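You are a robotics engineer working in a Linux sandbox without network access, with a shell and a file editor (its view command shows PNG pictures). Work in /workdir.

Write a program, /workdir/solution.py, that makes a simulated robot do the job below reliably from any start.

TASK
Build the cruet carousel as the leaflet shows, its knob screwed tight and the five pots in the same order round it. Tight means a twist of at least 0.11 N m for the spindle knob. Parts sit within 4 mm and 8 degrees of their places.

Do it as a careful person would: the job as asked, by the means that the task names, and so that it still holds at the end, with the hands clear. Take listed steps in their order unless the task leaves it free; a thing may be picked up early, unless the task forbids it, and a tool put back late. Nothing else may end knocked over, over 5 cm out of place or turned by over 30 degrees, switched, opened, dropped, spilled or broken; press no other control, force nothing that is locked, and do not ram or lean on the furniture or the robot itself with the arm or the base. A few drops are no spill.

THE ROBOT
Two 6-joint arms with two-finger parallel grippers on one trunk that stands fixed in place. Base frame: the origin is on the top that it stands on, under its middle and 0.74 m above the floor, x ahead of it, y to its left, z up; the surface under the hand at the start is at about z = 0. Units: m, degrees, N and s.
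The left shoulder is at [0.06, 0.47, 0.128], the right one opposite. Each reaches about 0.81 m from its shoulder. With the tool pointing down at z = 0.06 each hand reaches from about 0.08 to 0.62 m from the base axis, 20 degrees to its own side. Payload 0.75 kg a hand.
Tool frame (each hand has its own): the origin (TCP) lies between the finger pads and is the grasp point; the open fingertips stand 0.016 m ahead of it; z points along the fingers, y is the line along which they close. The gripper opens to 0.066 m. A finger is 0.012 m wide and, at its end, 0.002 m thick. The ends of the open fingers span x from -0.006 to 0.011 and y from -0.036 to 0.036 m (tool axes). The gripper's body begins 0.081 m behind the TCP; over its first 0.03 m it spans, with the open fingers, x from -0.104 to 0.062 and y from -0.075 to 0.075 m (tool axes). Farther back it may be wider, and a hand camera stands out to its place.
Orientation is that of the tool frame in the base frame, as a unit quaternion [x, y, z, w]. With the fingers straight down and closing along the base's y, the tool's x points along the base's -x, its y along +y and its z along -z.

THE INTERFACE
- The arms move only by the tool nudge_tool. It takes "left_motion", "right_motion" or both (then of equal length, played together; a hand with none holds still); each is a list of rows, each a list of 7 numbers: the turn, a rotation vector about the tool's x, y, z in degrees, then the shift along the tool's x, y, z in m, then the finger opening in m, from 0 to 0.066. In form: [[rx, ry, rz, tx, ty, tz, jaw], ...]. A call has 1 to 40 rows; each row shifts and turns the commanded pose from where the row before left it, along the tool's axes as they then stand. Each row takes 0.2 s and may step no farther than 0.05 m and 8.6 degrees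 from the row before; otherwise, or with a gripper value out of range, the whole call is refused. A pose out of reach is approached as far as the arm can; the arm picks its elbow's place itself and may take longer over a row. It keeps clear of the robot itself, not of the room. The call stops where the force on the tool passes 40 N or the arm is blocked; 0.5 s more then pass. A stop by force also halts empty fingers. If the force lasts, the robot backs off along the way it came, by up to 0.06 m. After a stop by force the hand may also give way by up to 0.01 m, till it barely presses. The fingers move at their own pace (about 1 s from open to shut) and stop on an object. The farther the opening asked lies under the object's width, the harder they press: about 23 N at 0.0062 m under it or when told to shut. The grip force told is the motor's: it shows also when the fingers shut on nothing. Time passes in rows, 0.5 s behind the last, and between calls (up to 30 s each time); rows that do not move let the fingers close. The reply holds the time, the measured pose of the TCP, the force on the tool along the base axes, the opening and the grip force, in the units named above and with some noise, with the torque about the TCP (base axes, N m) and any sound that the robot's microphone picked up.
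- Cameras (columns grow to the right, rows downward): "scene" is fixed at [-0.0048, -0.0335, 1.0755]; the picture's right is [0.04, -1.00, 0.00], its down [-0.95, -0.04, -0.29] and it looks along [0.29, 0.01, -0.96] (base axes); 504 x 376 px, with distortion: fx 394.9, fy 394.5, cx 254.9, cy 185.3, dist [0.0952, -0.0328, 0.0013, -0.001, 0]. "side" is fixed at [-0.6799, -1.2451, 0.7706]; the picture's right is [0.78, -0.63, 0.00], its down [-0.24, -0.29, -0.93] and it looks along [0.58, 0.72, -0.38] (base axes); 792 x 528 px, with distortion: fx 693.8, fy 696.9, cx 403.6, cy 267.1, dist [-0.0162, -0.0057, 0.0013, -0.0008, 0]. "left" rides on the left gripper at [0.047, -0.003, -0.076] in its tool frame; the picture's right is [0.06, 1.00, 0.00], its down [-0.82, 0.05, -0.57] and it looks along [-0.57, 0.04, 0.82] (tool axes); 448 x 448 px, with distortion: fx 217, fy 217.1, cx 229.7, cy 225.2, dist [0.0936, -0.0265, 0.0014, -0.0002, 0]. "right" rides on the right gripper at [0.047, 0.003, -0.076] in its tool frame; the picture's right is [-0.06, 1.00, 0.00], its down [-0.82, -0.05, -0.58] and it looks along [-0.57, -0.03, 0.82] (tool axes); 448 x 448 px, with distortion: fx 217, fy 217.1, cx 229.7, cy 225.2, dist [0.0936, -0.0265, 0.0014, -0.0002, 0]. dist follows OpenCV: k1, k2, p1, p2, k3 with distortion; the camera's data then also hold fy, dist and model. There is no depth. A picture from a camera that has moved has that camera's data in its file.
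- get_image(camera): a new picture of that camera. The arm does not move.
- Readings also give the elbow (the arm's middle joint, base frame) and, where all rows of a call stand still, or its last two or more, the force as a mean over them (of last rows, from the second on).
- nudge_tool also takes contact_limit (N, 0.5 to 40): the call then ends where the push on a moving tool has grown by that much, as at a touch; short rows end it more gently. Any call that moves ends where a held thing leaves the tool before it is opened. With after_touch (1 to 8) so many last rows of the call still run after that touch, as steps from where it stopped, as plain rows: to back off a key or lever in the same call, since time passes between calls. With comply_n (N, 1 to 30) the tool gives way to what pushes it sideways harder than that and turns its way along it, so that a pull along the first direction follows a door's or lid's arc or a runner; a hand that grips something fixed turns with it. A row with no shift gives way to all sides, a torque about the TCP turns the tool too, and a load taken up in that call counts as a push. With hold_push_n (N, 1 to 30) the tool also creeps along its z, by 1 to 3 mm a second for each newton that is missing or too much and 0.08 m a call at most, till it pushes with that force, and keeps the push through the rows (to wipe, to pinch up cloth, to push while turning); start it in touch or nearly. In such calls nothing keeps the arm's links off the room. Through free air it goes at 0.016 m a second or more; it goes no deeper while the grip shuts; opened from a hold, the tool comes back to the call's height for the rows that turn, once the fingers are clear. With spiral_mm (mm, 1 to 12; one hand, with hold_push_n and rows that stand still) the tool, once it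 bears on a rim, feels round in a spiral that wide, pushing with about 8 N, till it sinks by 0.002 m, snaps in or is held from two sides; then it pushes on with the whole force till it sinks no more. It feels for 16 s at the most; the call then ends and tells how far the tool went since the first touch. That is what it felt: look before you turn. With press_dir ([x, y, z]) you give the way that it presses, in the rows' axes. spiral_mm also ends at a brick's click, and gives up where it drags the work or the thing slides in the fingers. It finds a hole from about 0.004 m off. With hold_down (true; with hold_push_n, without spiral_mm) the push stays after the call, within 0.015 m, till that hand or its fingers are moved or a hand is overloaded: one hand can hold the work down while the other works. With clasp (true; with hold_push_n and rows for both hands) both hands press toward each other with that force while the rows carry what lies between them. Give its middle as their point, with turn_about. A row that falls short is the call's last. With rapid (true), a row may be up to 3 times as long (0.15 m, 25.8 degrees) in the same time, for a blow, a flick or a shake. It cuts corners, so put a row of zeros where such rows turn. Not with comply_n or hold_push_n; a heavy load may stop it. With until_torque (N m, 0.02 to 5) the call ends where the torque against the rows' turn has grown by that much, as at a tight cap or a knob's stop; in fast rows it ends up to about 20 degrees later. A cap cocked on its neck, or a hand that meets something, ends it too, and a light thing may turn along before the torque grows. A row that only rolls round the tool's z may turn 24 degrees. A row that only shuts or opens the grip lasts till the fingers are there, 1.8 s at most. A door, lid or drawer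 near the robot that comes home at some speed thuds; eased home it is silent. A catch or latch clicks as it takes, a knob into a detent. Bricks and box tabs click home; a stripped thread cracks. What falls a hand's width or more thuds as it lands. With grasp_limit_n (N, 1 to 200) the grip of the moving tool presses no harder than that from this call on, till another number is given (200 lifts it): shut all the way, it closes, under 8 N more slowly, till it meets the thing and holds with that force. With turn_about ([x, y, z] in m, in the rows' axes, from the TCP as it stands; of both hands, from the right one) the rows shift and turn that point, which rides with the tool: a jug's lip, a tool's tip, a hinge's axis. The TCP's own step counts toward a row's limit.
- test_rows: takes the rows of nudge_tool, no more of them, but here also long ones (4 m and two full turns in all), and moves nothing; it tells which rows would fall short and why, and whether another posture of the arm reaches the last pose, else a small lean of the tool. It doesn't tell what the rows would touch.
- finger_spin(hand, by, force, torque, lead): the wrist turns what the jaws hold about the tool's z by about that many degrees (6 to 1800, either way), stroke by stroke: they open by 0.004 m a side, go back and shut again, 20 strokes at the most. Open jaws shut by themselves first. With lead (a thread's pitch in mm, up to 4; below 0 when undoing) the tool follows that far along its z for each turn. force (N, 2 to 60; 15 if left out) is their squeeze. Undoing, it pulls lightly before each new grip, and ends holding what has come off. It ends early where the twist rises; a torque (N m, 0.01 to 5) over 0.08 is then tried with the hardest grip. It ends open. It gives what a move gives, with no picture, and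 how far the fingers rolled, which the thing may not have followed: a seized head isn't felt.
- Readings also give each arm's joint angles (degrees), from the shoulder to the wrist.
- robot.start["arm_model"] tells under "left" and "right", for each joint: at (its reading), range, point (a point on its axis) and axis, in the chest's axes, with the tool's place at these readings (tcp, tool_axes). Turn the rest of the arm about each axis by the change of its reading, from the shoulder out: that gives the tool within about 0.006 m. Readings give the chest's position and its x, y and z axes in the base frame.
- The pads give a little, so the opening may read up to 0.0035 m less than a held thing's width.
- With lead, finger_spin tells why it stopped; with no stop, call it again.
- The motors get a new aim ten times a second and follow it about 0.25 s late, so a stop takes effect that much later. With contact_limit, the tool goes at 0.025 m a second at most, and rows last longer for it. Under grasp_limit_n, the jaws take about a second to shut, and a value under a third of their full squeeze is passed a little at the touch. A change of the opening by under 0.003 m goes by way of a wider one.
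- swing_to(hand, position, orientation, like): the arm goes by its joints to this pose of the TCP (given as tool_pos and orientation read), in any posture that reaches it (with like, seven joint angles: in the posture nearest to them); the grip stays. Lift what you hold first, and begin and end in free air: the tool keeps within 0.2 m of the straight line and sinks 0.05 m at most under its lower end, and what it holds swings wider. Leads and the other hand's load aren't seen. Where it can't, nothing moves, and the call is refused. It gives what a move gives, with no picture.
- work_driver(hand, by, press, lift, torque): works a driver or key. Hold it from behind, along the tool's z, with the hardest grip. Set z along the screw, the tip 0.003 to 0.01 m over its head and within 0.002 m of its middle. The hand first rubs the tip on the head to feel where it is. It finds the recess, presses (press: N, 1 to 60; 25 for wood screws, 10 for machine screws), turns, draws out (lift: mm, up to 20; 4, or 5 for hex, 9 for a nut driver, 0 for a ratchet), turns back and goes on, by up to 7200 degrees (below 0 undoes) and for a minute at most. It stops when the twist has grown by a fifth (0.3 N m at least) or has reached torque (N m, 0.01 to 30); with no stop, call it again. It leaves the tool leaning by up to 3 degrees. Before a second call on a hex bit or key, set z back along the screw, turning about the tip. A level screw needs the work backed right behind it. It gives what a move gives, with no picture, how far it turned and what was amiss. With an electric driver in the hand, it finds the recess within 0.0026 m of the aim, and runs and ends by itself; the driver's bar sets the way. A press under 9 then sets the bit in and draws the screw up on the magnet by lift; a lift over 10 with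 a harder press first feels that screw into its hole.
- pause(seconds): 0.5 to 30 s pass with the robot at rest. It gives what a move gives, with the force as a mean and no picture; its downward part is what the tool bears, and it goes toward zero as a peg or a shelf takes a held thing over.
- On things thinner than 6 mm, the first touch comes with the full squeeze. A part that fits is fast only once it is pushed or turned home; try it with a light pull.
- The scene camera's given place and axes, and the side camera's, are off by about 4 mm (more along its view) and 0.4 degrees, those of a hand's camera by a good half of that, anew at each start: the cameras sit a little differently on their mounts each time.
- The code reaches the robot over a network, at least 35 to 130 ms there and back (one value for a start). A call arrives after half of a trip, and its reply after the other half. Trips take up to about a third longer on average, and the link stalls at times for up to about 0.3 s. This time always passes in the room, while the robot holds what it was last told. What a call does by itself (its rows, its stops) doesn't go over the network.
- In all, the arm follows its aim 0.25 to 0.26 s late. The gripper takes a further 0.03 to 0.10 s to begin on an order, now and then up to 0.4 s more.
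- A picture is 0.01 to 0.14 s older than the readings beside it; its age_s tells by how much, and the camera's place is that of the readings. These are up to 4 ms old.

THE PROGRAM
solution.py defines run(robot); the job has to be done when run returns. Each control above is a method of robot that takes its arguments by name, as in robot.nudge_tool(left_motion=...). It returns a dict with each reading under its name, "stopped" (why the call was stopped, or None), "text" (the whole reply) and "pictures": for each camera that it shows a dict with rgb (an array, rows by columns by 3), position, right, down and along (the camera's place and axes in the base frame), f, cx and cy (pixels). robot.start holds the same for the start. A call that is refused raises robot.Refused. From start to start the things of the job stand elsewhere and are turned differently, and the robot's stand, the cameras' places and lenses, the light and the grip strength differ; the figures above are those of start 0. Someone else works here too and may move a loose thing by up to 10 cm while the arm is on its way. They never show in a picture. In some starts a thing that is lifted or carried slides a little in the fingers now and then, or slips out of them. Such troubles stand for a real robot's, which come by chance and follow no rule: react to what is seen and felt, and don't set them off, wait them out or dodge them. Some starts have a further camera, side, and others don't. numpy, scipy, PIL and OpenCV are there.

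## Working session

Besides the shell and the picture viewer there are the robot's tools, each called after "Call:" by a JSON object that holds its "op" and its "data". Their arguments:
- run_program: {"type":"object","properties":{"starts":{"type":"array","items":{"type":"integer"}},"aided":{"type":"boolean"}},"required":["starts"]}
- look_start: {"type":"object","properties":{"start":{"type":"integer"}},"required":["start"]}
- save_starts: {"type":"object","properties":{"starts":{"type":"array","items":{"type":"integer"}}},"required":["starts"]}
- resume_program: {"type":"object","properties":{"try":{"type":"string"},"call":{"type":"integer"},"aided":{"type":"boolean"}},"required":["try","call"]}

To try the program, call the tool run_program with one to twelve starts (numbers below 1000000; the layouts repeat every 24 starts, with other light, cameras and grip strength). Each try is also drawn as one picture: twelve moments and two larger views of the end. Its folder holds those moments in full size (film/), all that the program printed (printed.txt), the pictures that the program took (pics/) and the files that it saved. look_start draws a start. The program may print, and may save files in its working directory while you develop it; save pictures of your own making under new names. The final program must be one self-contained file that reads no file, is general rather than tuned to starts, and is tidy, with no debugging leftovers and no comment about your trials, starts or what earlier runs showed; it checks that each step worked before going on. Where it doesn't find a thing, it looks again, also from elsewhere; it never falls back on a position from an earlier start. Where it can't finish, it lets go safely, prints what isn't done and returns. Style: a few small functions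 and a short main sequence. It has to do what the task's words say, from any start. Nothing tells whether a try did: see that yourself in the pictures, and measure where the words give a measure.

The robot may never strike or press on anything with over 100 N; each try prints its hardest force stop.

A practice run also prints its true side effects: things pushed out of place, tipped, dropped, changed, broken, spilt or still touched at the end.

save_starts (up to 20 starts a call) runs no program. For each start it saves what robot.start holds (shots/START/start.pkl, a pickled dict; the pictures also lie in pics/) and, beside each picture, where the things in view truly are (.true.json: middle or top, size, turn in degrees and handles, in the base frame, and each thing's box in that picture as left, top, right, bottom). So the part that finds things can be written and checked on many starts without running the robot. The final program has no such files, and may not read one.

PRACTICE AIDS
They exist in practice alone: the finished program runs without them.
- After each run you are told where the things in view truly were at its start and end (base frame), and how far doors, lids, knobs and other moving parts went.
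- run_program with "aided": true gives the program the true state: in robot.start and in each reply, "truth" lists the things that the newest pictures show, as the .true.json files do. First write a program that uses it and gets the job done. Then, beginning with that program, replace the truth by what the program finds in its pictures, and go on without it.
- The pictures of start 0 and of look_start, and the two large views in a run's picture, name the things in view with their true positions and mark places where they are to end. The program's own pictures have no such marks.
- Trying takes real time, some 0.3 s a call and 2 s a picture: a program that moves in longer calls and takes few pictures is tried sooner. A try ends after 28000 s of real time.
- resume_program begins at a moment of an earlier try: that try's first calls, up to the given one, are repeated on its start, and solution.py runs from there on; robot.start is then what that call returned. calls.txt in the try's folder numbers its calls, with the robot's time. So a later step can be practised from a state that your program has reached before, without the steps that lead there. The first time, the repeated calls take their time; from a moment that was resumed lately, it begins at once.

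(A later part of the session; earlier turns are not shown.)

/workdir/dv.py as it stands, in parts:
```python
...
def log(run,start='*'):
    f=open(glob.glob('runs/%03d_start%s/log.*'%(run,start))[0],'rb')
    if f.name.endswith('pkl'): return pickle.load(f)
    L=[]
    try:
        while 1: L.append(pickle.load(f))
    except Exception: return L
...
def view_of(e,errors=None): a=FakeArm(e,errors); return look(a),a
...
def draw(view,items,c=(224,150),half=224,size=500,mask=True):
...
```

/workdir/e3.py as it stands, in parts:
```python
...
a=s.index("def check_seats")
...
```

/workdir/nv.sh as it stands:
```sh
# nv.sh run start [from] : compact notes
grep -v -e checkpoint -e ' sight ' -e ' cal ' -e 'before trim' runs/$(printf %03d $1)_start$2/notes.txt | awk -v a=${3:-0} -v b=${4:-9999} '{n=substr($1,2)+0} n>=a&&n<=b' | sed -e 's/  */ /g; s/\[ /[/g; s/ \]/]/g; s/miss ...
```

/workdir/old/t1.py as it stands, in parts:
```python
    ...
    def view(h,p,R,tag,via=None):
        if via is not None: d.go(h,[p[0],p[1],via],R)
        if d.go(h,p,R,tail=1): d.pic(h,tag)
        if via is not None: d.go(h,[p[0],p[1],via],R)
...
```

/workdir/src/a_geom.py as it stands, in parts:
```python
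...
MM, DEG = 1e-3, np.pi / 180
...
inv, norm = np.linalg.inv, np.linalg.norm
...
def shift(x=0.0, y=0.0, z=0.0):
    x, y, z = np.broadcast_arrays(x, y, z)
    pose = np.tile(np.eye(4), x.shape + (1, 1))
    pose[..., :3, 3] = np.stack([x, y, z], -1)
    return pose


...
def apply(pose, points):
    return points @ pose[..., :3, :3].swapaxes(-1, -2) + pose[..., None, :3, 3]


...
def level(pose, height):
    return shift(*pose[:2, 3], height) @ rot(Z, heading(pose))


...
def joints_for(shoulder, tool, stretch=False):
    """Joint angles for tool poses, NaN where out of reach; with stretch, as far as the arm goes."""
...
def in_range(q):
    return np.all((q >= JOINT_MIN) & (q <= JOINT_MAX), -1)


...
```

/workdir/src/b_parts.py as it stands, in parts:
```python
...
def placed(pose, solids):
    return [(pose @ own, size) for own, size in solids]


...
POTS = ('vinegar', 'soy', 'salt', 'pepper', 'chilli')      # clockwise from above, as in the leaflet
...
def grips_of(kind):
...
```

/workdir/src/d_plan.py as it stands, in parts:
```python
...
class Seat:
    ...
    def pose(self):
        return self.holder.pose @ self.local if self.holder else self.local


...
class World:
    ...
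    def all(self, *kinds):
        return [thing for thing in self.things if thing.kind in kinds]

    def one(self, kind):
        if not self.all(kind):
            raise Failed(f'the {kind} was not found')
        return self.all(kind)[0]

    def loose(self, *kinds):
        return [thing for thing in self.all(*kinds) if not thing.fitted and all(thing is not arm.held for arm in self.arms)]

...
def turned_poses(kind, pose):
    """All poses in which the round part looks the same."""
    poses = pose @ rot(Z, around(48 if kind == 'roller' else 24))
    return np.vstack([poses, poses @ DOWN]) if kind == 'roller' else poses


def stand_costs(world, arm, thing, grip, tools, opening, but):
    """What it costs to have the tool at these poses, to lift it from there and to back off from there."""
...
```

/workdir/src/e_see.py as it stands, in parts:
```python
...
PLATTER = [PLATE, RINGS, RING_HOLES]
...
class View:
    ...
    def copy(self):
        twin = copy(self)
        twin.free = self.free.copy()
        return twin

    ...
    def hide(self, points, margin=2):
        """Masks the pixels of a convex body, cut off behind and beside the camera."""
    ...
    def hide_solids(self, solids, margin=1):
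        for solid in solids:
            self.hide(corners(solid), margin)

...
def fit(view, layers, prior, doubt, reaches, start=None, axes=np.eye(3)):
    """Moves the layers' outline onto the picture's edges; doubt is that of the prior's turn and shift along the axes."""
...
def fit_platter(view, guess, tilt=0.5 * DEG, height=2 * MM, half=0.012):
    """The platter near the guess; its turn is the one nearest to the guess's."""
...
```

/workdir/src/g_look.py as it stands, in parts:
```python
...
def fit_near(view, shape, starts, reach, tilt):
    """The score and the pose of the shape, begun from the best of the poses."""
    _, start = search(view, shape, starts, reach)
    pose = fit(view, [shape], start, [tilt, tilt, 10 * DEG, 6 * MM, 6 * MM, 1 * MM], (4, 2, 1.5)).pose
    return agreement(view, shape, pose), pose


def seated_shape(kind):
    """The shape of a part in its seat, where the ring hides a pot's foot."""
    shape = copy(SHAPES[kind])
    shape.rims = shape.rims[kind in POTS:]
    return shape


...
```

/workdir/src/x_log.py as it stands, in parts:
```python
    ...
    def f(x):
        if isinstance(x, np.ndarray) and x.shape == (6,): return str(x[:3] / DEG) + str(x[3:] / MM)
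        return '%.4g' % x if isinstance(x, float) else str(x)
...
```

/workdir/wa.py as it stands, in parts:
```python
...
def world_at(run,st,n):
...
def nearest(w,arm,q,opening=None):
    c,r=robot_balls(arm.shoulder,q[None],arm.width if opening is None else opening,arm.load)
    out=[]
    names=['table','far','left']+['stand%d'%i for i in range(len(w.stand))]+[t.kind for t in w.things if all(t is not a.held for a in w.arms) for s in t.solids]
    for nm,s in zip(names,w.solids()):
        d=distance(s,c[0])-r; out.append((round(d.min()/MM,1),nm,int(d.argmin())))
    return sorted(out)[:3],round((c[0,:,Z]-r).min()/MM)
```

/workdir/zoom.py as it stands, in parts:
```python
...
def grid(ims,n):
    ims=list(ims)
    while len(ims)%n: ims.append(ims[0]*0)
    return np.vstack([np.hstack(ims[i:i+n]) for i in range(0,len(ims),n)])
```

```bash
cd /workdir; sh nv.sh 32 174 270; head -3 runs/032_start174/notes.txt | cut -c1-400; grep -c TROUBLE runs/032_*/notes.txt; grep -h TROUBLE runs/032_*/notes.txt | cut -d' ' -f2- | sort | uniq -c | sort -rn
```

```text
#270 pick change [0.17 0.05 2.42][0.44 0.58 0.44]
#273 pick error [0.17 -0.09 -0.1][1.5 0.75 -1.32]
#274 width 0.0442
#276 held vinegar 0.5309 [0.47 -0.26 -0.16][-1.17 -1.22 -0.18]
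#276 refit platter 0.7385 325 [0.61 0.08 -0.49][-1.03 0.79 0.68]
#280 hover error [0.37 0.32 0.19][0.86 -0.61 -8.28]
#281 put error [-0.93 -0.56 -0.01][2.08 -3.95 5.48]
#282 put again [-1.59 -0.95 0.14][2.39 -4.18 5.24]
#284 held vinegar 0.5314 [-0.08 -0.94 0.02][-0.1 0.05 0.6]
#284 refit platter 0.7201 318 [0.45 -0.32 0.06][0.04 -0.25 0.81]
#287 hover error [-0.27 0.07 0.33][0.68 -0.27 -0.59]
#288 put error [-1.1 -0.63 0.07][2.11 -2.68 6.69]
#289 put again [-0.36 -0.33 -0.24][-1.44 -4.18 -2.63]
#293 refit platter 0.9599 324 [0.36 -0.16 -3.3][-0.03 -0.67 0.01]
#293 askew 0.7441 0.6364 [-11.82 11.72 153.14][4.85 -8.02 4.81]
#293 seated vinegar 0.7441 [-0.21 -0.66 -5.13][-0.13 1. -0.35] 0.6944
#295 TROUBLE the soy is not where it was
#297 TROUBLE the soy is not where it was
#297 TROUBLE no grip on the soy is free
#299 TROUBLE no grip on the soy is free
#301 TROUBLE no grip on the soy is free
#303 TROUBLE no grip on the soy is free
#305 TROUBLE no grip on the soy is free
#8 survey [0.74 0.58] [('leaflet', array([515.54, -88.54]), 1), ('base', array([290.95, -18.89]), -28), ('platter', array([ 364.41, -319.11]), 0), ('roller tray', array([323.14, 251.5 ]), 0), ('platter tray', array([ 323.33, -318.38]), 0)]
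#10 sight right 0.8886 449 [-4.39  0.76  2.2 ][  0.7  -34.24  -3.4 ]
#10 cal 0.1583 1.508 [ 0.26  0.41 -0.78  1.01 -3.77  1.82  0.02 -0.04 -0.   -0.05  0.02] [ 7.5   8.45 19.95][-5666.92   736.03  -205.94]
runs/032_start168/notes.txt:1
runs/032_start169/notes.txt:1
runs/032_start170/notes.txt:0
runs/032_start171/notes.txt:1
runs/032_start172/notes.txt:0
runs/032_start173/notes.txt:0
runs/032_start174/notes.txt:7
runs/032_start175/notes.txt:2
runs/032_start190/notes.txt:4
runs/032_start191/notes.txt:2
      5 TROUBLE no grip on the soy is free
      3 TROUBLE the soy is not where it was
      2 TROUBLE no grip on the pepper is free
      1 TROUBLE the vinegar does not sit in its place
      1 TROUBLE the salt is not where it was
      1 TROUBLE the roller has been moved
      1 TROUBLE the roller does not sit in its place
      1 TROUBLE the right arm was stopped: out of reach
      1 TROUBLE the platter is not where it was
      1 TROUBLE the pepper does not sit in its place
      1 TROUBLE the grip on the roller did not take
```

View /workdir/runs/032_start174/film.png

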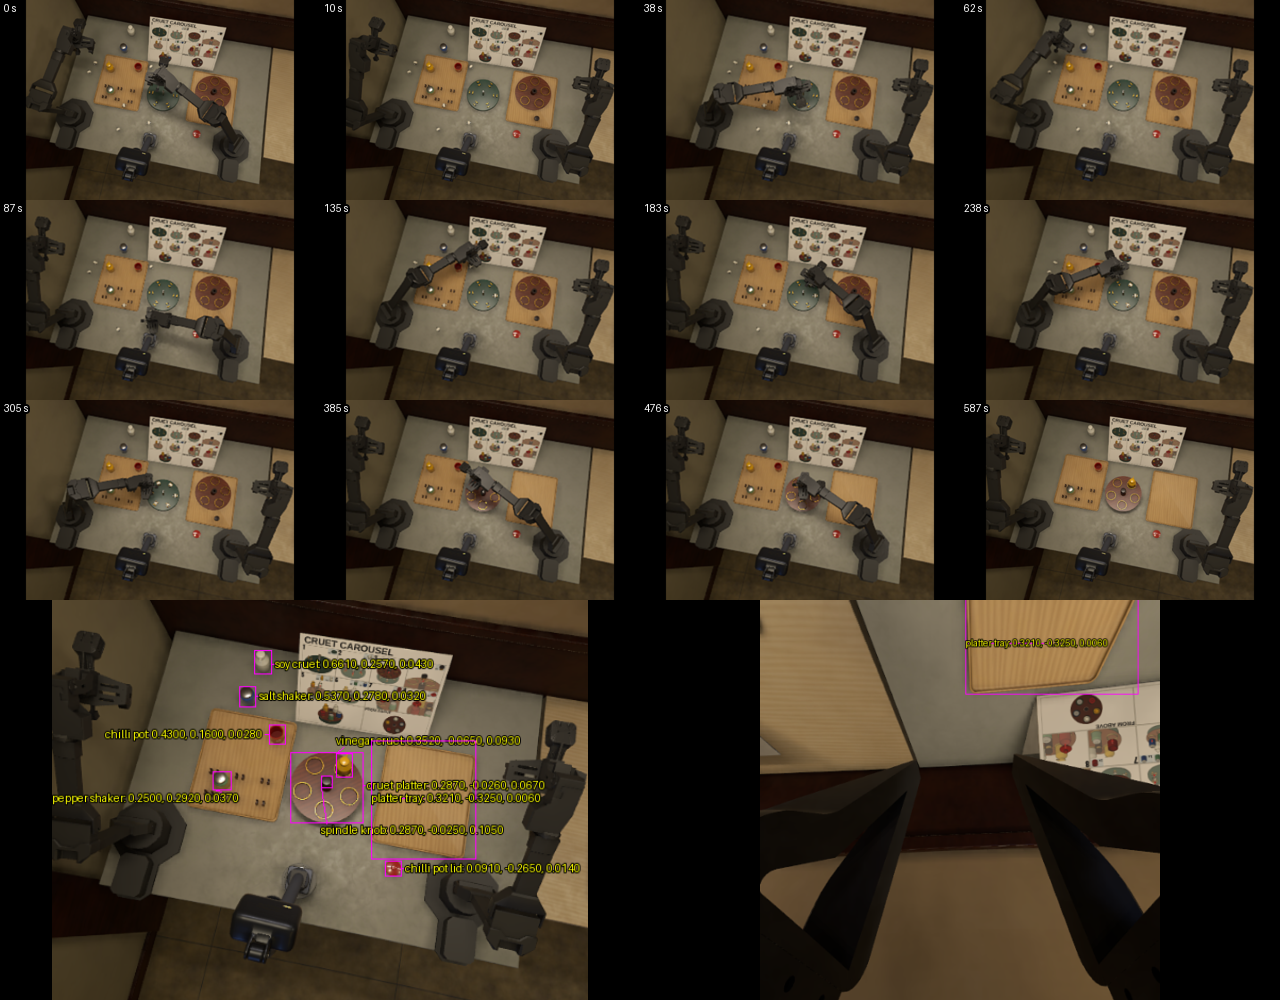

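```bash
cd /workdir; cat > t68.py <<'EOF'
from wa import *
run,st,kind=int(sys.argv[1]),sys.argv[2],sys.argv[3]
L=log(run,st)
last=None
for e in L:
    if 'things' in e:
        cur=[(np.round(p[:3,3]*1000).tolist(),round(p[2,2],2)) for k,p,f in e['things'] if k==kind]
        if cur!=last: print(e['n'],cur); last=cur
n=int(sys.argv[4])
w=world_at(run,st,n)
print(w.corner, [ (a.side,a.errors[14:]/MM) for a in w.arms])
for t in w.loose(kind):
    print(t.pose[:3,3])
    arm=w.arms[0]; poses=turned_poses(kind,t.pose)
    for g in grips_of(kind):
        picks=poses@g.pose
        c=stand_costs(w,arm,t,g,picks,g.opening,[t])
        q=joints_for(arm.shoulder,picks); ok=in_range(q); ab=in_range(joints_for(arm.shoulder,shift(z=0.018)@picks))
        print(round(g.cost*20),c.min(),ok.sum(),(ok&ab).sum())
        for i in np.flatnonzero(ok&ab)[:4]:
            w.things.remove(t); print('    ',i,q[i]/DEG,nearest(w,arm,q[i],0.066)); w.things.append(t)
EOF
python t68.py 32 174 soy 303
```

```text
1 []
37 [([741.0, 237.0, 22.0], np.float64(0.03))]
269 [([669.0, 259.0, 0.0], np.float64(1.0)), ([741.0, 237.0, 22.0], np.float64(0.03))]
271 [([672.0, 258.0, -0.0], np.float64(1.0)), ([741.0, 237.0, 22.0], np.float64(0.03))]
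296 [([741.0, 237.0, 22.0], np.float64(0.03))]
298 [([662.0, 262.0, 29.0], np.float64(-0.15))]
300 [([674.0, 256.0, 25.0], np.float64(-0.25))]
302 [([673.0, 257.0, 27.0], np.float64(-0.3))]
304 [([673.0, 257.0, 28.0], np.float64(-0.3))]
306 [([672.0, 257.0, 28.0], np.float64(-0.31))]
[0.74 0.58] [('left', array([-2.02, 11.7 , -0.67])), ('right', array([-6.82,  1.83, -0.09]))]
[0.67 0.26 0.03]
0 inf 0 0
10 inf 0 0
10 inf 0 0
20 inf 0 0
20 inf 0 0
30 inf 0 0
30 inf 0 0
40 inf 0 0
40 inf 0 0
50 inf 0 0
50 inf 0 0
90 inf 0 0
90 inf 0 0
```

```bash
cd /workdir; cat t39.py; python t39.py soy:32:174:36,268,270,295,297,299
```

```text
from wa import *
import wa
ims=[]
for spec in sys.argv[1:]:
  kind,run,st,ns=spec.split(':'); L=log(int(run),st); wa.log=lambda *a:L
  for n in map(int,ns.split(',')):
    w=world_at(int(run),st,n); e=[e for e in L if e['n']==n][0]; whole,a=view_of(e); v=shown=cleared(w,whole)
    floor=floor_at(w,TABLE); col=tint(v,floor); paint=PAINTS[kind]; cue=np.maximum(col@np.float32(paint.weights),paint.least); it=[]
    for t in w.loose(kind):
        if whole.share_of(t)>0.5:
            s=sight_of(w,whole,t)
            for vv,reach in ((s,0.014),(v,0.04)):
                sc,p=match(vv,kind,footing(w,t),reach,t.pose,True); print(n,'known',t.middle/MM,'share %.2f score %.2f'%(vv.share_of(t),sc),stands_out(vv,paint,col,cue,p,0.4),stands_out(vv,paint,col,cue,p,-2),'tilt %.0f'%(np.arccos(p[2,2])/DEG)); it.append(([SHAPES[kind]],p,(255,255,0)))
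            shown=s
    for pl in spots(w,v,paint,cue,floor):
        sc,p=match(v,kind,pl,0.012 if kind=="roller" else 0.03,None,True)
        if sc>paint.sure-0.25+0.15*(kind=='roller'): print(n,'spot',pl/MM,'%.2f'%sc,'1s %.2f'%one_sidedness(v,SHAPES[kind],p),stands_out(v,paint,col,cue,p,0.4),'tilt %.0f'%(np.arccos(p[2,2])/DEG)); it.append(([SHAPES[kind]],p,(255,0,255)))
    ims.append(draw(shown,it,(224,160),160,500))
cv2.imwrite('v/c.png',grid(ims,min(3,len(ims))))
36 spot [726. 246.   0.] 0.47 1s 0.05 True tilt 88
36 spot [399.   180.     5.01] 0.32 1s 0.18 False tilt 0
268 spot [693. 258.   0.] 0.64 1s 0.08 True tilt 0
268 spot [351.   354.     5.04] 0.26 1s 0.08 False tilt 89
270 known [669.18 258.51  30.33] share 0.67 score 0.53 True True tilt 0
270 known [669.18 258.51  30.33] share 1.00 score 0.54 True True tilt 0
270 known [711.56 243.14  23.17] share 0.00 score 0.09 True True tilt 88
270 known [711.56 243.14  23.17] share 1.00 score 0.53 True True tilt 0
270 spot [726. 249.   0.] 0.44 1s 0.12 False tilt 92
270 spot [660. 255.   0.] 0.54 1s 0.08 True tilt 0
295 known [672.3  257.67  29.88] share 0.33 score 0.34 False True tilt 0
295 known [672.3  257.67  29.88] share 1.00 score 0.72 False True tilt 0
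295 known [711.56 243.14  23.17] share 0.00 score 0.08 True True tilt 88
295 known [711.56 243.14  23.17] share 1.00 score 0.42 True True tilt 88
295 spot [726. 249.   0.] 0.39 1s 0.07 True tilt 91
297 known [711.56 243.14  23.17] share 1.00 score 0.27 True True tilt 93
297 known [711.56 243.14  23.17] share 1.00 score 0.45 True True tilt 99
297 spot [687. 174.   0.] 0.21 1s 0.12 False tilt 91
297 spot [669. 258.   0.] 0.83 1s 0.06 True tilt 0
299 known [692.08 261.6   24.13] share 1.00 score 0.41 True True tilt 104
299 known [692.08 261.6   24.13] share 1.00 score 0.82 True True tilt 0
299 spot [687. 252.   0.] 0.82 1s 0.01 True tilt 0
299 spot [654. 255.   0.] 0.82 1s 0.01 True tilt 0
```

View /workdir/v/c.png

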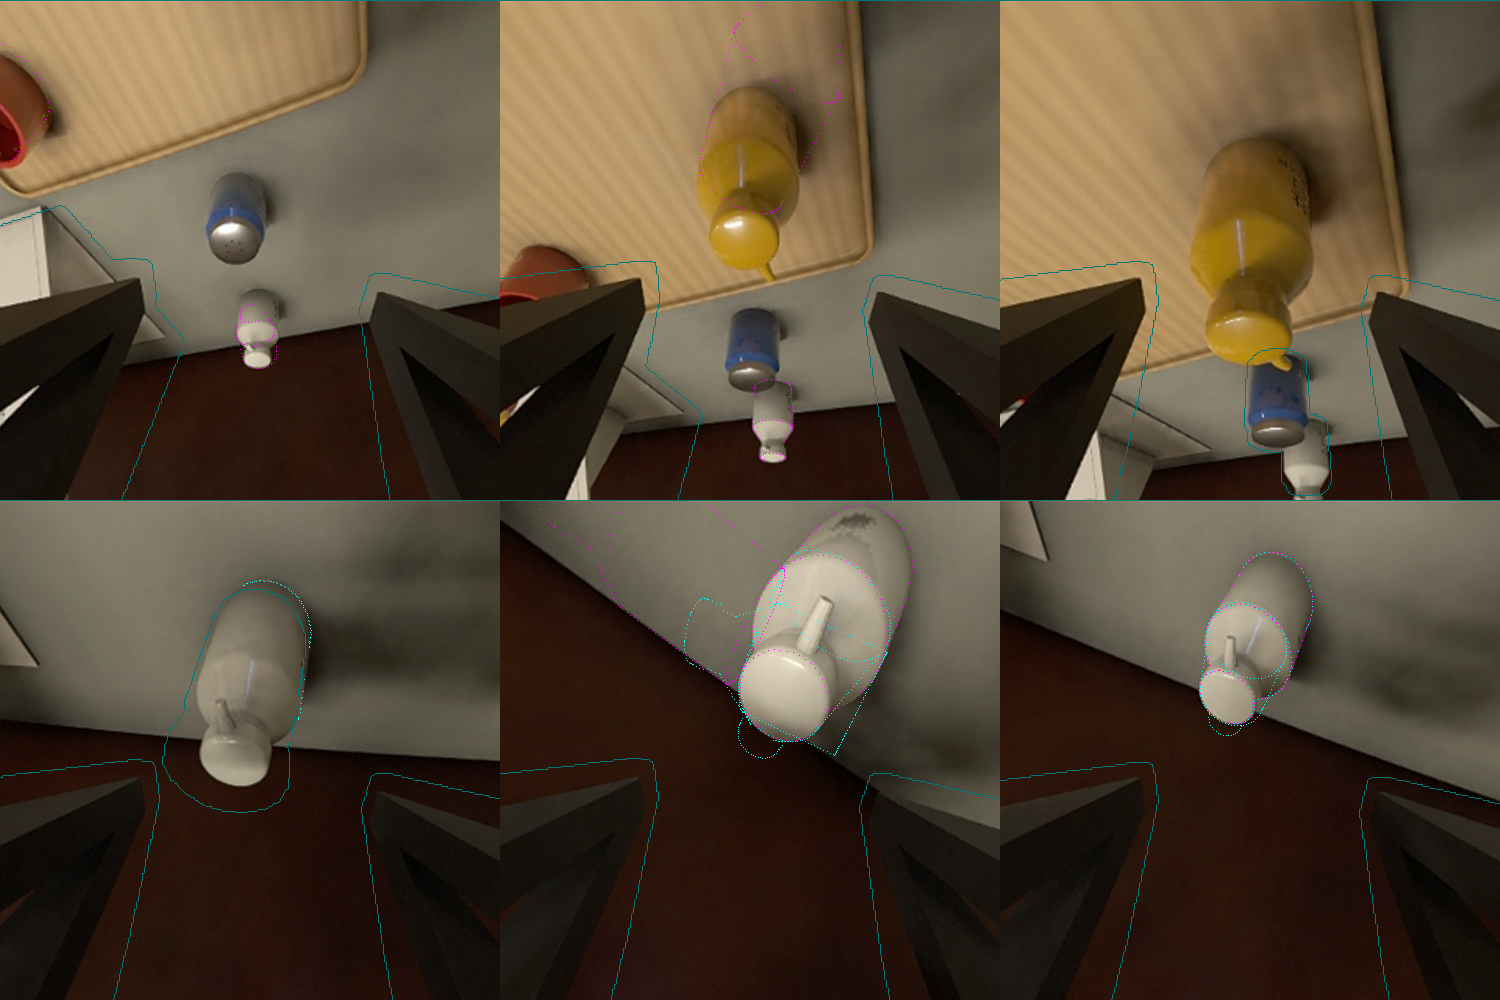

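```bash
cd /workdir; nproc; for s in 168 169 171 175 190 191; do echo == $s; sh nv.sh 32 $s | grep -B7 -A2 TROUBLE; done
```

```text
2
== 168
#315 held pepper 0.694 [0.1 0.52 0.][-1.72 0.53 2.95]
#315 refit platter 0.9626 428 [0.42 0.09 -0.11][-3.96 -0.08 -0.44]
#319 hover error [0.45 0.26 -0.1][-0.34 0.4 0.03]
#320 put error [0.02 0.07 -0.13][-0.6 0. -1.47]
#324 refit platter 0.7892 332 [0.31 0.47 0.31][1.62 -0.35 -0.53]
#324 askew 0.759 0.6728 [-12.52 0.08 -25.48][-5.03 -7.44 4.59]
#324 seated pepper 0.759 [0.28 0.43 0.05][-1.63 1.09 0.3] 0.51
#326 TROUBLE the salt is not where it was
#328 choice salt left -0.2985 0.046 0.3097 True
#330 pick change [-0.01 0.02 -2.41][-0.65 -0.14 -0.15]
== 169
#311 refit platter 0.6954 197 [-0.43 0.19 -0.25][-0.57 -0.06 0.3]
#315 hover error [-0.05 0.22 0.15][-0.33 0.54 -0.13]
#316 put error [-0.62 -0.17 0.16][1.24 -0.99 5.76]
#317 put again [-1.17 -0.43 0.34][1.89 -2.3 4.94]
#321 refit platter 0.9507 284 [0.12 -0.04 0.25][-0.12 -1.67 -0.33]
#321 askew 0.5911 0.7421 [8.12 13.1 -6.16][-8.89 7.03 4.79]
#321 seated vinegar 0.7421 [8.12 13.1 -6.16][-8.89 7.03 4.79] 15.41
#321 TROUBLE the vinegar does not sit in its place
#326 choice vinegar right -0.01589 0.046 14.91 True
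#328 pick change [-0.18 -0.28 -1.82][1.06 0.04 1.3]
== 171
#319 refit platter 0.861 446 [-0.02 0.04 -0.25][0.43 1.59 0.49]
#322 hover error [-0.87 -0.55 0.15][0.53 0.01 8.51]
#323 put error [0.11 -0.07 -0.3][-0.57 0.42 -1.11]
#327 refit platter 0.9056 286 [-0.04 -0.15 0.16][-0.13 -0.4 -0.34]
#327 askew 0.7492 0.6164 [-11.61 10.4 156.64][3.9 -5.69 5.13]
#327 seated vinegar 0.7492 [-0.16 -0.5 4.26][-1.04 2.13 -0.51] 0.5271
#329 choice soy left 0.2668 0.046 10.14 True
#331 TROUBLE the soy is not where it was
#335 choice soy left 0.5902 0.046 10.22 True
#337 pick change [0.01 -0.07 -1.96][0.15 -0.42 -0.28]
== 175
#150 held roller 0.5734 [0. 2.44 -0.15][-1. -0.1 -2.01]
#150 refit base 0.7821 312 [-0.18 -0.14 0.25][-0.18 -0.39 0.87]
#153 hover error [0.26 0.16 -0.07][0.34 -0.27 0.72]
#154 put error [-0.36 -0.12 0.05][-0.26 0.05 7.87]
#155 put again [-0.08 0.08 -0.29][-1.22 0.76 0.87]
#159 refit base 0.6346 312 [-0.23 0.06 0.04][0.16 -0.27 0.6]
#159 seated roller 0.1643 [0.13 0.14 -28.08][-0.16 -1.8 -0.09] 28.08
#159 TROUBLE the roller does not sit in its place
#163 refit base 0.6461 551 [-0.05 -0. -0.11][0.21 0.03 0.14]
#163 choice roller left 2.566 0.024 10.03 True
#165 pick change [-29.06 -33.79 7.42][-8.35 8.15 2.08]
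#165 TROUBLE the roller has been moved
#167 refit base 0.6436 491 [0.1 0.12 -0.04][-0.27 0.2 0.12]
#169 refit base 0.6612 549 [-0.05 0.03 0.03][-0.01 -0.05 0.06]
== 190
#72 sweep right [0.22 -0.49 0.] 140 
#74 sweep right [0.23 -0.35 0.] 135 
#76 sweep right [0.01 -0.07 0.] 128 
#78 sweep right [0.14 -0.03 0.] 125 
#81 sweep left [0.33 0.13 0.] 99 
#84 choice roller right 4.132 0.024 0.06118 True
#86 pick change [0.08 0.04 -2.89][0.1 0.32 -0.47]
#88 TROUBLE the right arm was stopped: out of reach
#91 choice roller left 11.12 0.024 10.02 True
#93 refit base 0.8326 484 [0.1 -0.06 -0.35][2.09 -0.16 -0.21]
--
#321 seated vinegar 0.7958 [-0.71 -0.5 2.56][0.13 1.35 -0.96] 0.8699
#323 choice soy left 7.858 0.046 39.84 True
#325 pick change [-0.18 0.22 7.36][-0.7 -1.12 -1.19]
#327 pick error [0.17 -0.15 -0.25][1.27 0.97 -2.59]
#328 width 0.0444
#330 held soy 0.5871 [-0.28 -0.79 0.23][-1.61 0.27 1.3]
#330 refit platter 0.4932 148 [-0.35 0.21 -1.2][1.3 1.31 1.81]
#330 TROUBLE the platter is not where it was
#333 held soy 0.5629 [-0.93 0.53 0.76][0.42 -0.17 0.82]
#336 hover error [-0.39 0.44 1.01][-0.23 -0.78 -5.59]
--
#356 held soy 0.591 [-0.43 -1.14 0.35][-1.06 0.43 0.24]
#356 refit platter 0.5133 150 [-0.4 0.49 -1.67][0.29 0.01 2.25]
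#358 hover error [0.66 0.59 0.6][0.01 -0.05 -11.6]
#359 put error [-0.28 -0.15 0.04][0.13 -2.12 1.45]
#363 refit platter 0.7778 342 [-0.1 0.67 1.08][-1.17 -1.72 0.27]
#363 askew 0.8449 0.6919 [1.96 -14.4 -117.3][4.11 -6.88 5.55]
#363 seated soy 0.8449 [-0.49 -0.7 2.51][-1.42 1. -0.02] 0.8576
#363 TROUBLE no grip on the pepper is free
#365 TROUBLE no grip on the pepper is free
#369 choice chilli left -0.1768 0.046 0.0771 False
#371 pick change [-0.04 0.1 0.06][0.03 0.25 0.03]
== 191
#130 put error [-0.37 -0.22 0.28][-0.13 0.21 1.68]
#134 refit base 0.6878 394 [-0.06 -0.17 0.2][-1.27 -0.15 0.03]
#134 seated roller 0.5782 [-0.03 1.69 -2.81][-0.17 -0.13 -0.08] 3.277
#136 choice roller left 5.247 0.024 0.04101 True
#138 pick change [0. -0.11 -2.65][-0.34 -1.42 -0.64]
#140 pick error [-0.01 0.11 -0.4][-1.9 -0.26 -0.23]
#141 width 0.0194
#143 TROUBLE the grip on the roller did not take
#145 choice roller left 3.411 0.024 0.02319 True
#147 pick change [-0.02 -0.01 -1.02][-0.01 -0.59 -0.38]
--
#395 seated soy 0.7243 [-0.33 -0.44 -4.][-1.13 2.81 -0.3] 0.5549
#395 seated lid 0.7467 [-0.34 1.46 0.03][0.14 -2.18 0.03] 1.495
#395 seated pepper 0.7171 [-0.13 0.2 -0.05][-4.77 3.21 0.16] 0.2387
#395 seated vinegar 0.6578 [-0.19 -0.2 1.18][-3.4 0.95 -0.43] 0.2798
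#397 refit platter 0.9512 82 [0.84 0.55 2.79][-0.72 -0.65 -0.09]
#397 askew 0.636 0.6095 [-13.41 1.42 -64.32][-4.23 -1.27 4.76]
#397 seated pepper 0.6095 [-13.41 1.42 -64.32][-4.23 -1.27 4.76] 12.79
#397 TROUBLE the pepper does not sit in its place
#399 refit platter 0.7186 231 [0.91 0.76 -3.35][0.03 0.57 0.25]
#399 choice pepper left -0.1031 0.046 0.254 True
```

```bash
cd /workdir; sh nv.sh 32 190 330 420; sh nv.sh 32 191 385; cat > t69.py <<'EOF'
from wa import *
import wa
ims=[]
for spec in sys.argv[1:]:
  run,st,ns=spec.split(':'); L=log(int(run),st); wa.log=lambda *a:L
  for n in map(int,ns.split(',')):
    w=world_at(int(run),st,n); e=[e for e in L if e['n']==n][0]; view,a=view_of(e)
    arm=[x for x in w.arms if x.side==a.side][0]
    if arm.held: view.hide(apply(arm.tool, arm.load), 5)
    view.hide_solids([solid for thing in w.all(*POTS, 'knob') for solid in thing.solids if thing.fitted], 3)
    h=w.one('platter'); f=fit_platter(view,h.pose,1*DEG,3*MM,0.016)
    print(st,n,f.support,f.count,[ (round(x.support,2),x.count) for x in [fit(view,[l],f.pose,[1e-5]*6,(2,)) for l in PLATTER]])
    ims.append(draw(view,[(PLATTER,f.pose,(255,255,0))],(224,180),180,500))
cv2.imwrite('v/c.png',grid(ims,min(3,len(ims))))
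EOF
python t69.py 32:190:330,356 32:191:395,397,399 31:145:334
```

```text
#330 held soy 0.5871 [-0.28 -0.79 0.23][-1.61 0.27 1.3]
#330 refit platter 0.4932 148 [-0.35 0.21 -1.2][1.3 1.31 1.81]
#330 TROUBLE the platter is not where it was
#333 held soy 0.5629 [-0.93 0.53 0.76][0.42 -0.17 0.82]
#336 hover error [-0.39 0.44 1.01][-0.23 -0.78 -5.59]
#337 put error [-0.33 -0.08 -0.36][1.54 -3.14 0.28]
#343 refit platter 0.8562 473 [-0.34 0.16 0.2][1.01 1.69 -1.95]
#348 choice soy left 8.064 0.046 39.79 True
#350 pick change [-0.08 0.2 3.54][-0.68 -2.69 -1.31]
#353 pick error [0.08 -0.38 -0.51][0.25 0.06 -2.47]
#354 width 0.0443
#356 held soy 0.591 [-0.43 -1.14 0.35][-1.06 0.43 0.24]
#356 refit platter 0.5133 150 [-0.4 0.49 -1.67][0.29 0.01 2.25]
#358 hover error [0.66 0.59 0.6][0.01 -0.05 -11.6]
#359 put error [-0.28 -0.15 0.04][0.13 -2.12 1.45]
#363 refit platter 0.7778 342 [-0.1 0.67 1.08][-1.17 -1.72 0.27]
#363 askew 0.8449 0.6919 [1.96 -14.4 -117.3][4.11 -6.88 5.55]
#363 seated soy 0.8449 [-0.49 -0.7 2.51][-1.42 1. -0.02] 0.8576
#363 TROUBLE no grip on the pepper is free
#365 TROUBLE no grip on the pepper is free
#369 choice chilli left -0.1768 0.046 0.0771 False
#371 pick change [-0.04 0.1 0.06][0.03 0.25 0.03]
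#373 pick error [-0.01 -0.01 -0.08][0.71 0.19 -4.72]
#374 width 0.0441
#376 held chilli 0.7509 [-0.36 0.53 0.][0.3 0.98 1.59]
#378 hover error [-0.07 0.07 0.1][-0.12 -0.94 -1.56]
#379 put error [-0.04 0.05 0.05][0.41 -2.11 -1.64]
#385 choice pepper left 13.59 0.046 37.16 False
#387 pick change [0.78 1.13 -0.13][-0.27 0.64 1.06]
#389 pick error [-0.14 -0.56 -0.03][1.87 0.6 1.63]
#390 width 0.044
#392 held pepper 0.597 [1.53 0.28 -1.88][1.55 -0.72 1.52]
#395 hover error [-0.17 0.58 -0.44][-0.69 0.72 -2.02]
#396 put error [-0.74 0.36 -0.15][-0.82 -1.82 -0.5]
#402 choice pepper left -0.1514 0.046 0.08286 True
#404 pick change [0.05 -0.01 -7.14][-0.34 0.63 -0.22]
#406 pick error [-0.36 0.3 0.16][-1.01 -0.55 0.19]
#407 width 0.0445
#409 held pepper 0.6656 [-0.39 0.39 -0.][-0.7 0.17 2.73]
#409 refit platter 0.9834 362 [0.88 0.25 0.11][-1.67 0.95 -0.89]
#413 hover error [0.1 0.07 0.12][0.26 -1.3 -7.54]
#414 put error [-0.72 -0.45 0.06][1.25 -1.28 3.45]
#415 put again [-0.55 -0.32 0.19][1.21 -0.63 -1.57]
#419 refit platter 0.8794 315 [0.27 0.6 -0.32][1.28 -1.39 -1.18]
#419 askew 0.6896 0.5841 [-13.35 -1.74 -4.39][-1.13 -8.41 4.7]
#419 seated pepper 0.6896 [0.18 0.38 -0.51][-0.89 0.16 -0.1] 0.4188
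#386 held lid 0.6109 [0.53 0.14 -0.09][-1.45 0.58 0.86]
#386 refit platter 1 100 [-0.03 -0.08 0.94][0.75 -0.21 0.58]
#386 chilli 0.4233 [-0.15 -0.05 0.07][0.95 0.28 0.11]
#387 hover error [0.36 -0. -0.37][0.32 0.3 2.96]
#388 put error [0.25 -0.39 0.2][0.12 -0.33 1.31]
#392 refit platter 1 44 [-0.05 -0.03 -0.23][-0.45 0.3 0.]
#392 seated lid 0.7628 [-1.18 1.11 -2.17][0.1 -0.2 -0.13] 1.618
#395 refit platter 0.9219 64 [-0.29 0.26 0.8][2.22 -1.76 -1.01]
#395 seated salt 0.8298 [0.28 -0.38 1.26][-0.24 2.34 0.03] 0.4714
#395 seated soy 0.7243 [-0.33 -0.44 -4.][-1.13 2.81 -0.3] 0.5549
#395 seated lid 0.7467 [-0.34 1.46 0.03][0.14 -2.18 0.03] 1.495
#395 seated pepper 0.7171 [-0.13 0.2 -0.05][-4.77 3.21 0.16] 0.2387
#395 seated vinegar 0.6578 [-0.19 -0.2 1.18][-3.4 0.95 -0.43] 0.2798
#397 refit platter 0.9512 82 [0.84 0.55 2.79][-0.72 -0.65 -0.09]
#397 askew 0.636 0.6095 [-13.41 1.42 -64.32][-4.23 -1.27 4.76]
#397 seated pepper 0.6095 [-13.41 1.42 -64.32][-4.23 -1.27 4.76] 12.79
#397 TROUBLE the pepper does not sit in its place
#399 refit platter 0.7186 231 [0.91 0.76 -3.35][0.03 0.57 0.25]
#399 choice pepper left -0.1031 0.046 0.254 True
#401 refit platter 0.6453 234 [1.58 1.48 0.03][-0.55 0.08 0.27]
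#401 pick change [-0.57 -0.24 0.11][-2.41 4.65 -0.27]
#403 pick error [0.12 -0.09 0.1][1.11 1.07 -1.12]
#404 width 0.0436
#406 held pepper 0.6651 [-0.05 0.2 -0.][-7.85 0.38 0.72]
#406 refit platter 0.9278 263 [0.44 0.36 -0.59][0.03 -0. -0.27]
#407 hover error [0.24 0.07 0.05][0.43 0.14 -0.41]
#408 put error [-0.16 -0.13 0.19][-0.01 0.6 -0.39]
#412 refit platter 0.9556 90 [0.8 0.29 -0.16][0.76 -0.44 -0.6]
#412 askew 0.7256 0.6052 [-12.27 -2.57 -24.14][-2.63 -4.82 4.55]
#412 seated pepper 0.7256 [0.31 0.21 -3.81][-1.55 1.65 -0.03] 0.376
#414 refit platter 0.9796 49 [0.21 0.22 1.49][0.67 -0.07 -1.05]
#414 seated salt 0.8211 [0.42 -0.33 0.23][-0.38 4.32 0.09] 0.5289
#414 seated soy 0.7553 [-0.39 -0.3 4.65][-2.48 4.55 -0.3] 0.4946
#414 seated lid 0.7672 [-0.67 0.22 -0.52][0.98 -2.74 -0.25] 0.7086
#414 seated pepper 0.6529 [0.33 0.17 3.67][-0.09 2.13 -0.06] 0.3703
#414 seated vinegar 0.6161 [0.14 -0.48 -4.74][-4.54 3.08 -0.13] 0.5021
#416 refit platter 0.9444 72 [-0.12 -0.05 0.28][-0.2 0.04 0.22]
#416 askew 0.8988 0.6271 [2.73 -14.14 -124.74][3.87 -5.21 5.96]
#416 seated soy 0.8988 [-0.53 -0.57 3.07][-1.7 1.76 -0.37] 0.7796
#418 refit platter 0.83 100 [0.06 -0.16 -1.54][-0.3 0.23 -0.05]
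#418 askew 0.7688 0.5706 [-12.77 11.46 154.11][3.86 -7.61 5.29]
#418 seated vinegar 0.7688 [-0.35 -0.77 7.3][-1.43 1.7 -0.65] 0.8451
190 330 0.5174825174825175 143 [(np.float64(1.0), 28), (np.float64(0.32), 60), (np.float64(0.5), 54)]
190 356 0.5067567567567568 148 [(np.float64(0.97), 29), (np.float64(0.28), 67), (np.float64(0.52), 56)]
191 395 0.921875 64 [(np.float64(0.93), 57), (np.float64(1.0), 5), (np.float64(0.0), 0)]
191 397 0.9512195121951219 82 [(np.float64(0.96), 83), (np.float64(0.0), 6), (np.float64(0.0), 0)]
191 399 0.7186147186147186 231 [(np.float64(0.83), 89), (np.float64(0.65), 78), (np.float64(0.67), 63)]Traceback (most recent call last):
  File "/workdir/t69.py", line 7, in <module>
    w=world_at(int(run),st,n); e=[e for e in L if e['n']==n][0]; view,a=view_of(e)
                                                                        ~~~~~~~^^^
  File "/workdir/dv.py", line 18, in view_of
    def view_of(e,errors=None): a=FakeArm(e,errors); return look(a),a
                                  ~~~~~~~^^^^^^^^^^
  File "/workdir/dv.py", line 14, in __init__
    s.side=e['kw']['camera']; a=e['arms'][s.side]; s.read=a['read']; s.errors=a['errors'] if errors is None else errors; s.width=a['width']; s.in_hand=a['in_hand']; s.kind=s.held=a['held']
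           ~~~~~~~^^^^^^^^^^
KeyError: 'camera'
```

```bash
cd /workdir; grep -l "0.4939" runs/031_*/notes.txt; s=$(grep -l "0.4939" runs/031_*/notes.txt | sed 's/.*start//; s,/.*,,'); python t69.py 32:190:330,356 32:191:395,397,399 31:$s:334
```

```text
runs/031_start153/notes.txt
190 330 0.5174825174825175 143 [(np.float64(1.0), 28), (np.float64(0.32), 60), (np.float64(0.5), 54)]
190 356 0.5067567567567568 148 [(np.float64(0.97), 29), (np.float64(0.28), 67), (np.float64(0.52), 56)]
191 395 0.921875 64 [(np.float64(0.93), 57), (np.float64(1.0), 5), (np.float64(0.0), 0)]
191 397 0.9512195121951219 82 [(np.float64(0.96), 83), (np.float64(0.0), 6), (np.float64(0.0), 0)]
191 399 0.7186147186147186 231 [(np.float64(0.83), 89), (np.float64(0.65), 78), (np.float64(0.67), 63)]
153 334 0.491869918699187 246 [(np.float64(0.38), 79), (np.float64(1.0), 91), (np.float64(0.0), 76)]
```

View /workdir/v/c.png

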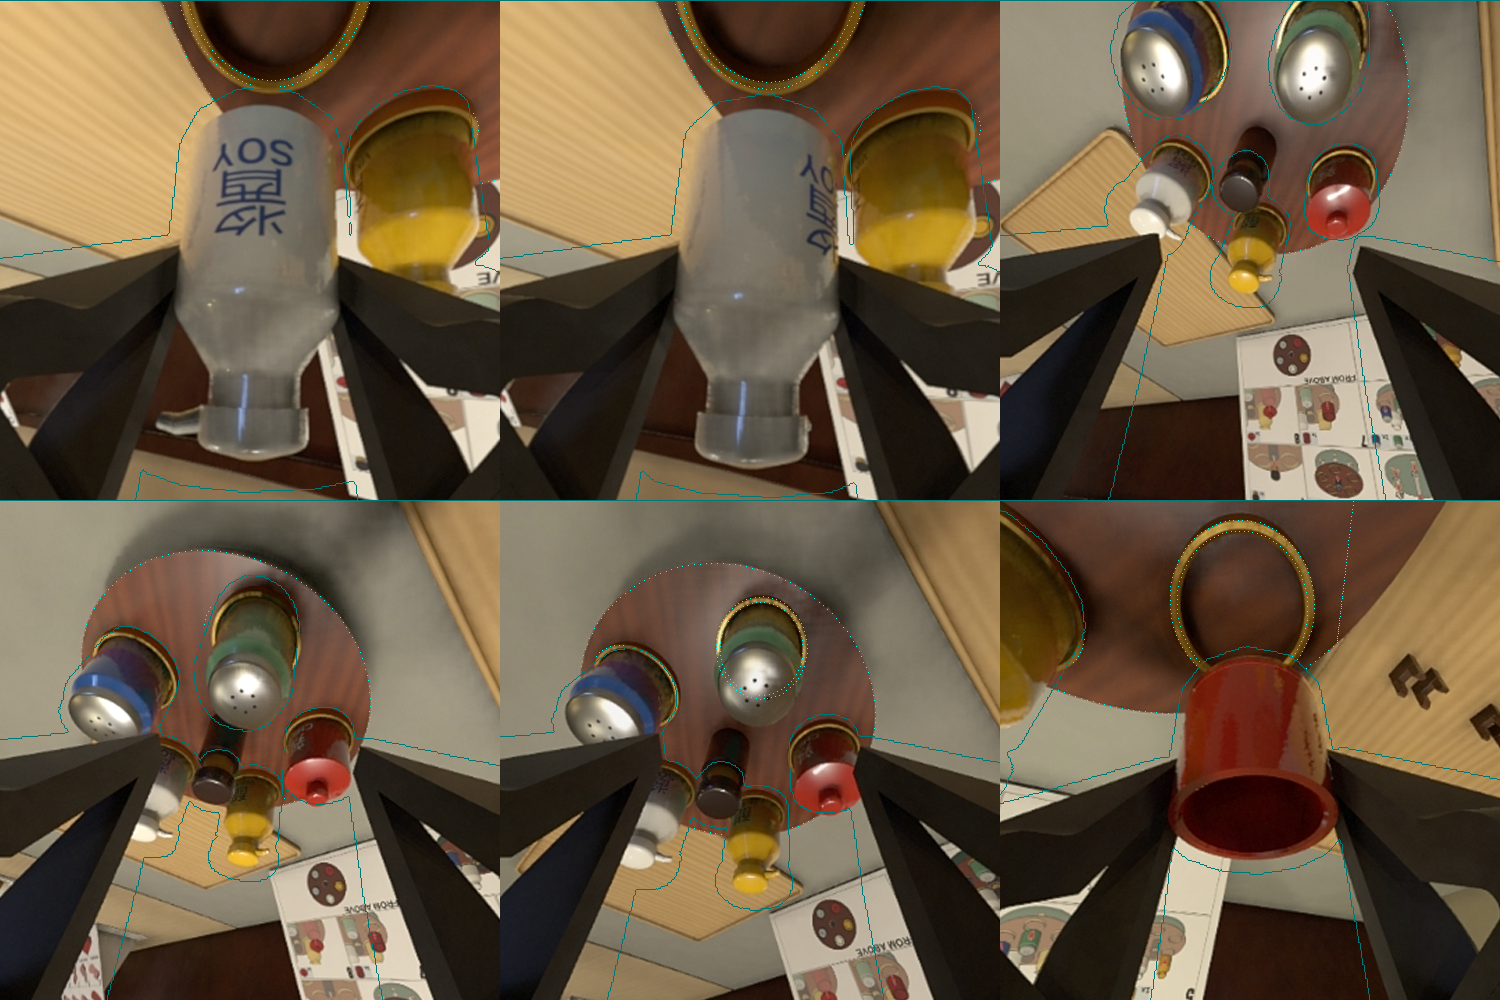

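```bash
cd /workdir; cat > t70.py <<'EOF'
from wa import *
import wa,re
res=[]
for d in sorted(glob.glob('runs/03[12]_start*')):
    run,st=int(d[5:8]),d.split('start')[1]
    ns=sorted({int(m.group(1)) for m in re.finditer(r'#(\d+) seated (chilli|lid|salt)',open(d+'/notes.txt').read())})
    if not ns: continue
    L=log(run,st); wa.log=lambda *a:L
    for n in ns:
        w=world_at(run,st,n); e=[e for e in L if e['n']==n][0]; view,a=view_of(e)
        h=w.one('platter'); pots=[t for t in w.all(*POTS,'knob') if t.fitted]
        if len(pots)<6: continue
        def ref(pose):
            out=[]
            for t in pots:
                if t.kind in ('knob','chilli'): continue
                s,p=fit_near(view,seated_shape(t.kind),(pose@inv(h.pose)@t.pose)[None],0.012,0.7*DEG)
                if s>0.45:
                    l=(inv(pose)@p)[:2,3]; out.append((np.arctan2(l[1],l[0])/DEG+36)%72-36)
            return np.mean(out) if len(out)>1 else np.nan
        row=[ref(h.pose)]
        for m in (3,1,0):
            v=view.copy(); v.hide_solids([s for t in pots for s in t.solids],m)
            f=fit_platter(v,h.pose,1*DEG,3*MM,0.016); p=level(f.pose,h.pose[2,3]); row.append(ref(p))
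            if m==3: p3=p
        for m in (1,0):
            v=view.copy(); c=shift(*(p3-h.pose)[:2,3]); v.hide_solids([s for t in pots for s in placed(c,t.solids)],m)
            f=fit(v,PLATTER,c@h.pose,[DEG,DEG,3*DEG,.003,.003,.003],(4,3,2,2)); row.append(ref(level(f.pose,h.pose[2,3])))
        print(st,n,np.array(row),f.count,round(f.support,2),flush=True); res.append(row)
    wa.log=log
res=np.array(res); print(np.sqrt(np.nanmean(res**2,0)),np.nanmax(abs(res),0))
EOF
timeout 550 python t70.py 2>&1 | tail -75
```

```text
153 408 [ 0.05 -2.43 -0.66 -0.46 -0.55 -0.39] 145 0.9
154 378 [nan nan nan nan nan nan] 164 0.86
154 381 [-0.76 -0.39 -0.16 -0.05 -0.17 -0.08] 142 0.92
154 399 [nan nan nan nan nan nan] 134 0.99
154 402 [1.42 1.1  0.05 0.54 0.06 0.29] 151 0.91
155 405 [nan nan nan nan nan nan] 133 0.81
155 408 [-1.25  0.08  0.1   0.07  0.1   0.04] 117 0.95
155 444 [ 0.55  1.3   0.15 -0.29  0.17 -0.31] 150 0.97
156 369 [nan nan nan nan nan nan] 127 0.9
156 372 [-0.45 -0.74 -0.22  0.04 -0.17 -0.01] 110 0.98
156 374 [nan nan nan nan nan nan] 205 0.99
156 392 [nan nan nan nan nan nan] 118 1.0
156 395 [ 0.37  0.36  0.4  -0.25  0.31 -0.32] 147 0.88
158 424 [nan nan nan nan nan nan] 131 0.86
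158 427 [ 1.31 -0.68 -0.26  0.14 -0.24 -0.07] 109 0.92
158 447 [nan nan nan nan nan nan] 141 1.0
158 450 [0.46 0.47 0.63 0.6  0.58 0.59] 160 0.89
159 355 [-0.61 -1.08 -1.02 -0.91 -0.81 -0.85] 167 0.88
159 357 [-1.09 -1.01 -1.07 -0.88 -1.   -0.91] 141 0.96
159 372 [-0.54 -0.5  -3.87 -3.87 -3.85 -3.87] 164 0.99
159 374 [-0.66 -2.03 -2.05 -1.94 -0.86 -1.21] 204 0.96
159 378 [ 0.38 -0.54 -0.55 -0.62 -0.53 -0.61] 158 0.92
163 341 [ 0.26  0.16 -0.32 -0.32 -0.44 -0.39] 160 0.93
163 353 [ 0.29 -0.15 -0.12 -0.14 -0.15 -0.23] 100 0.92
163 368 [nan nan nan nan nan nan] 120 1.0
163 371 [-0.1  -0.4  -0.68 -0.73 -0.57 -0.76] 152 0.89
166 369 [nan nan nan nan nan nan] 181 1.0
166 371 [0.63 0.8  0.72 0.72 0.71 0.73] 130 1.0
166 392 [nan nan nan nan nan nan] 115 0.99
166 395 [ 0.36  0.96 -0.07 -0.36 -0.08 -0.43] 135 0.87
167 398 [nan nan nan nan nan nan] 141 0.86
167 401 [-1.55 -1.07 -1.65 -1.17 -1.21 -0.89] 135 0.96
167 434 [ 0.49  2.06 -0.38 -0.43 -0.38  1.5 ] 179 0.85
167 469 [ 2.4   2.68 -0.36  1.45  1.48  1.45] 188 0.86
168 358 [nan nan nan nan nan nan] 113 0.88
168 361 [ 1.96 -0.45 -0.21 -0.17 -0.42 -0.23] 101 0.94
168 378 [nan nan nan nan nan nan] 141 1.0
168 381 [-0.65 -1.16 -0.51 -0.17 -0.36 -0.15] 147 0.8
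169 409 [nan nan nan nan nan nan] 166 0.98
169 412 [-0.69  0.05  0.14  0.17  0.13  0.19] 151 1.0
169 427 [nan nan nan nan nan nan] 119 1.0
169 430 [ 0.47  0.31 -0.59 -0.58 -0.66 -0.57] 136 0.88
170 380 [nan nan nan nan nan nan] 196 0.99
170 382 [0.72 0.93 0.9  0.63 0.96 0.63] 128 0.98
170 397 [nan nan nan nan nan nan] 147 1.0
170 400 [ 0.15 -0.72 -0.8  -0.48 -0.58 -0.46] 137 0.83
171 399 [nan nan nan nan nan nan] 121 0.93
171 401 [ 2.29 -0.23 -0.04 -0.    0.09  0.04] 129 0.94
171 416 [nan nan nan nan nan nan] 171 0.97
171 418 [-0.96 -1.09 -0.29 -1.18 -0.13 -1.3 ] 174 0.94
171 420 [ 0.17  0.76 -0.03  0.02  0.17  0.06] 213 0.79
172 332 [-0.44 -0.6  -0.56 -0.5  -0.57 -0.51] 165 0.91
172 334 [-0.15 -0.55 -0.53 -0.43 -0.53 -0.42] 145 0.92
172 349 [  nan -3.96 -3.82   nan   nan   nan] 162 0.98
172 351 [-0.1  -1.33 -1.13 -1.02 -1.08 -1.03] 183 0.96
172 355 [ 0.07 -0.44 -0.54  0.24  0.25  0.24] 150 0.85
173 398 [nan nan nan nan nan nan] 144 0.91
173 400 [-1.45 -1.61 -1.5  -0.9  -1.18 -0.91] 153 0.97
173 418 [nan nan nan nan nan nan] 186 0.99
173 420 [-0.89 -0.26 -0.35 -0.32 -1.43 -1.41] 189 0.97
175 370 [nan nan nan nan nan nan] 128 0.83
175 372 [-0.74 -0.87 -0.59 -0.5  -0.53 -0.46] 138 0.88
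175 390 [nan nan nan nan nan nan] 164 0.98
175 392 [ 0.06 -0.38 -0.02 -0.03 -0.06 -0.03] 174 0.94
175 394 [-0.27  0.24  0.11  0.1   0.11  0.09] 246 0.82
190 460 [nan nan nan nan nan nan] 159 0.98
190 462 [0.1  0.28 0.06 0.14 0.01 0.13] 116 0.96
190 477 [nan nan nan nan nan nan] 116 0.99
190 480 [-0.76 -0.07 -0.53 -0.56 -0.92 -0.68] 139 0.88
191 374 [ nan  nan 0.45  nan  nan  nan] 131 0.85
191 377 [ 1.29  0.62 -0.51 -0.34 -0.51 -0.4 ] 110 0.96
191 392 [nan nan nan nan nan nan] 125 1.0
191 395 [ 0.73 -0.37 -0.18 -0.08 -0.02 -0.11] 139 0.94
191 414 [ 0.57 -1.55 -0.38 -0.37 -0.44 -0.39] 131 0.92
[0.93 1.15 0.99 0.83 0.84 0.85] [2.4  3.96 3.87 3.87 3.85 3.87]
```

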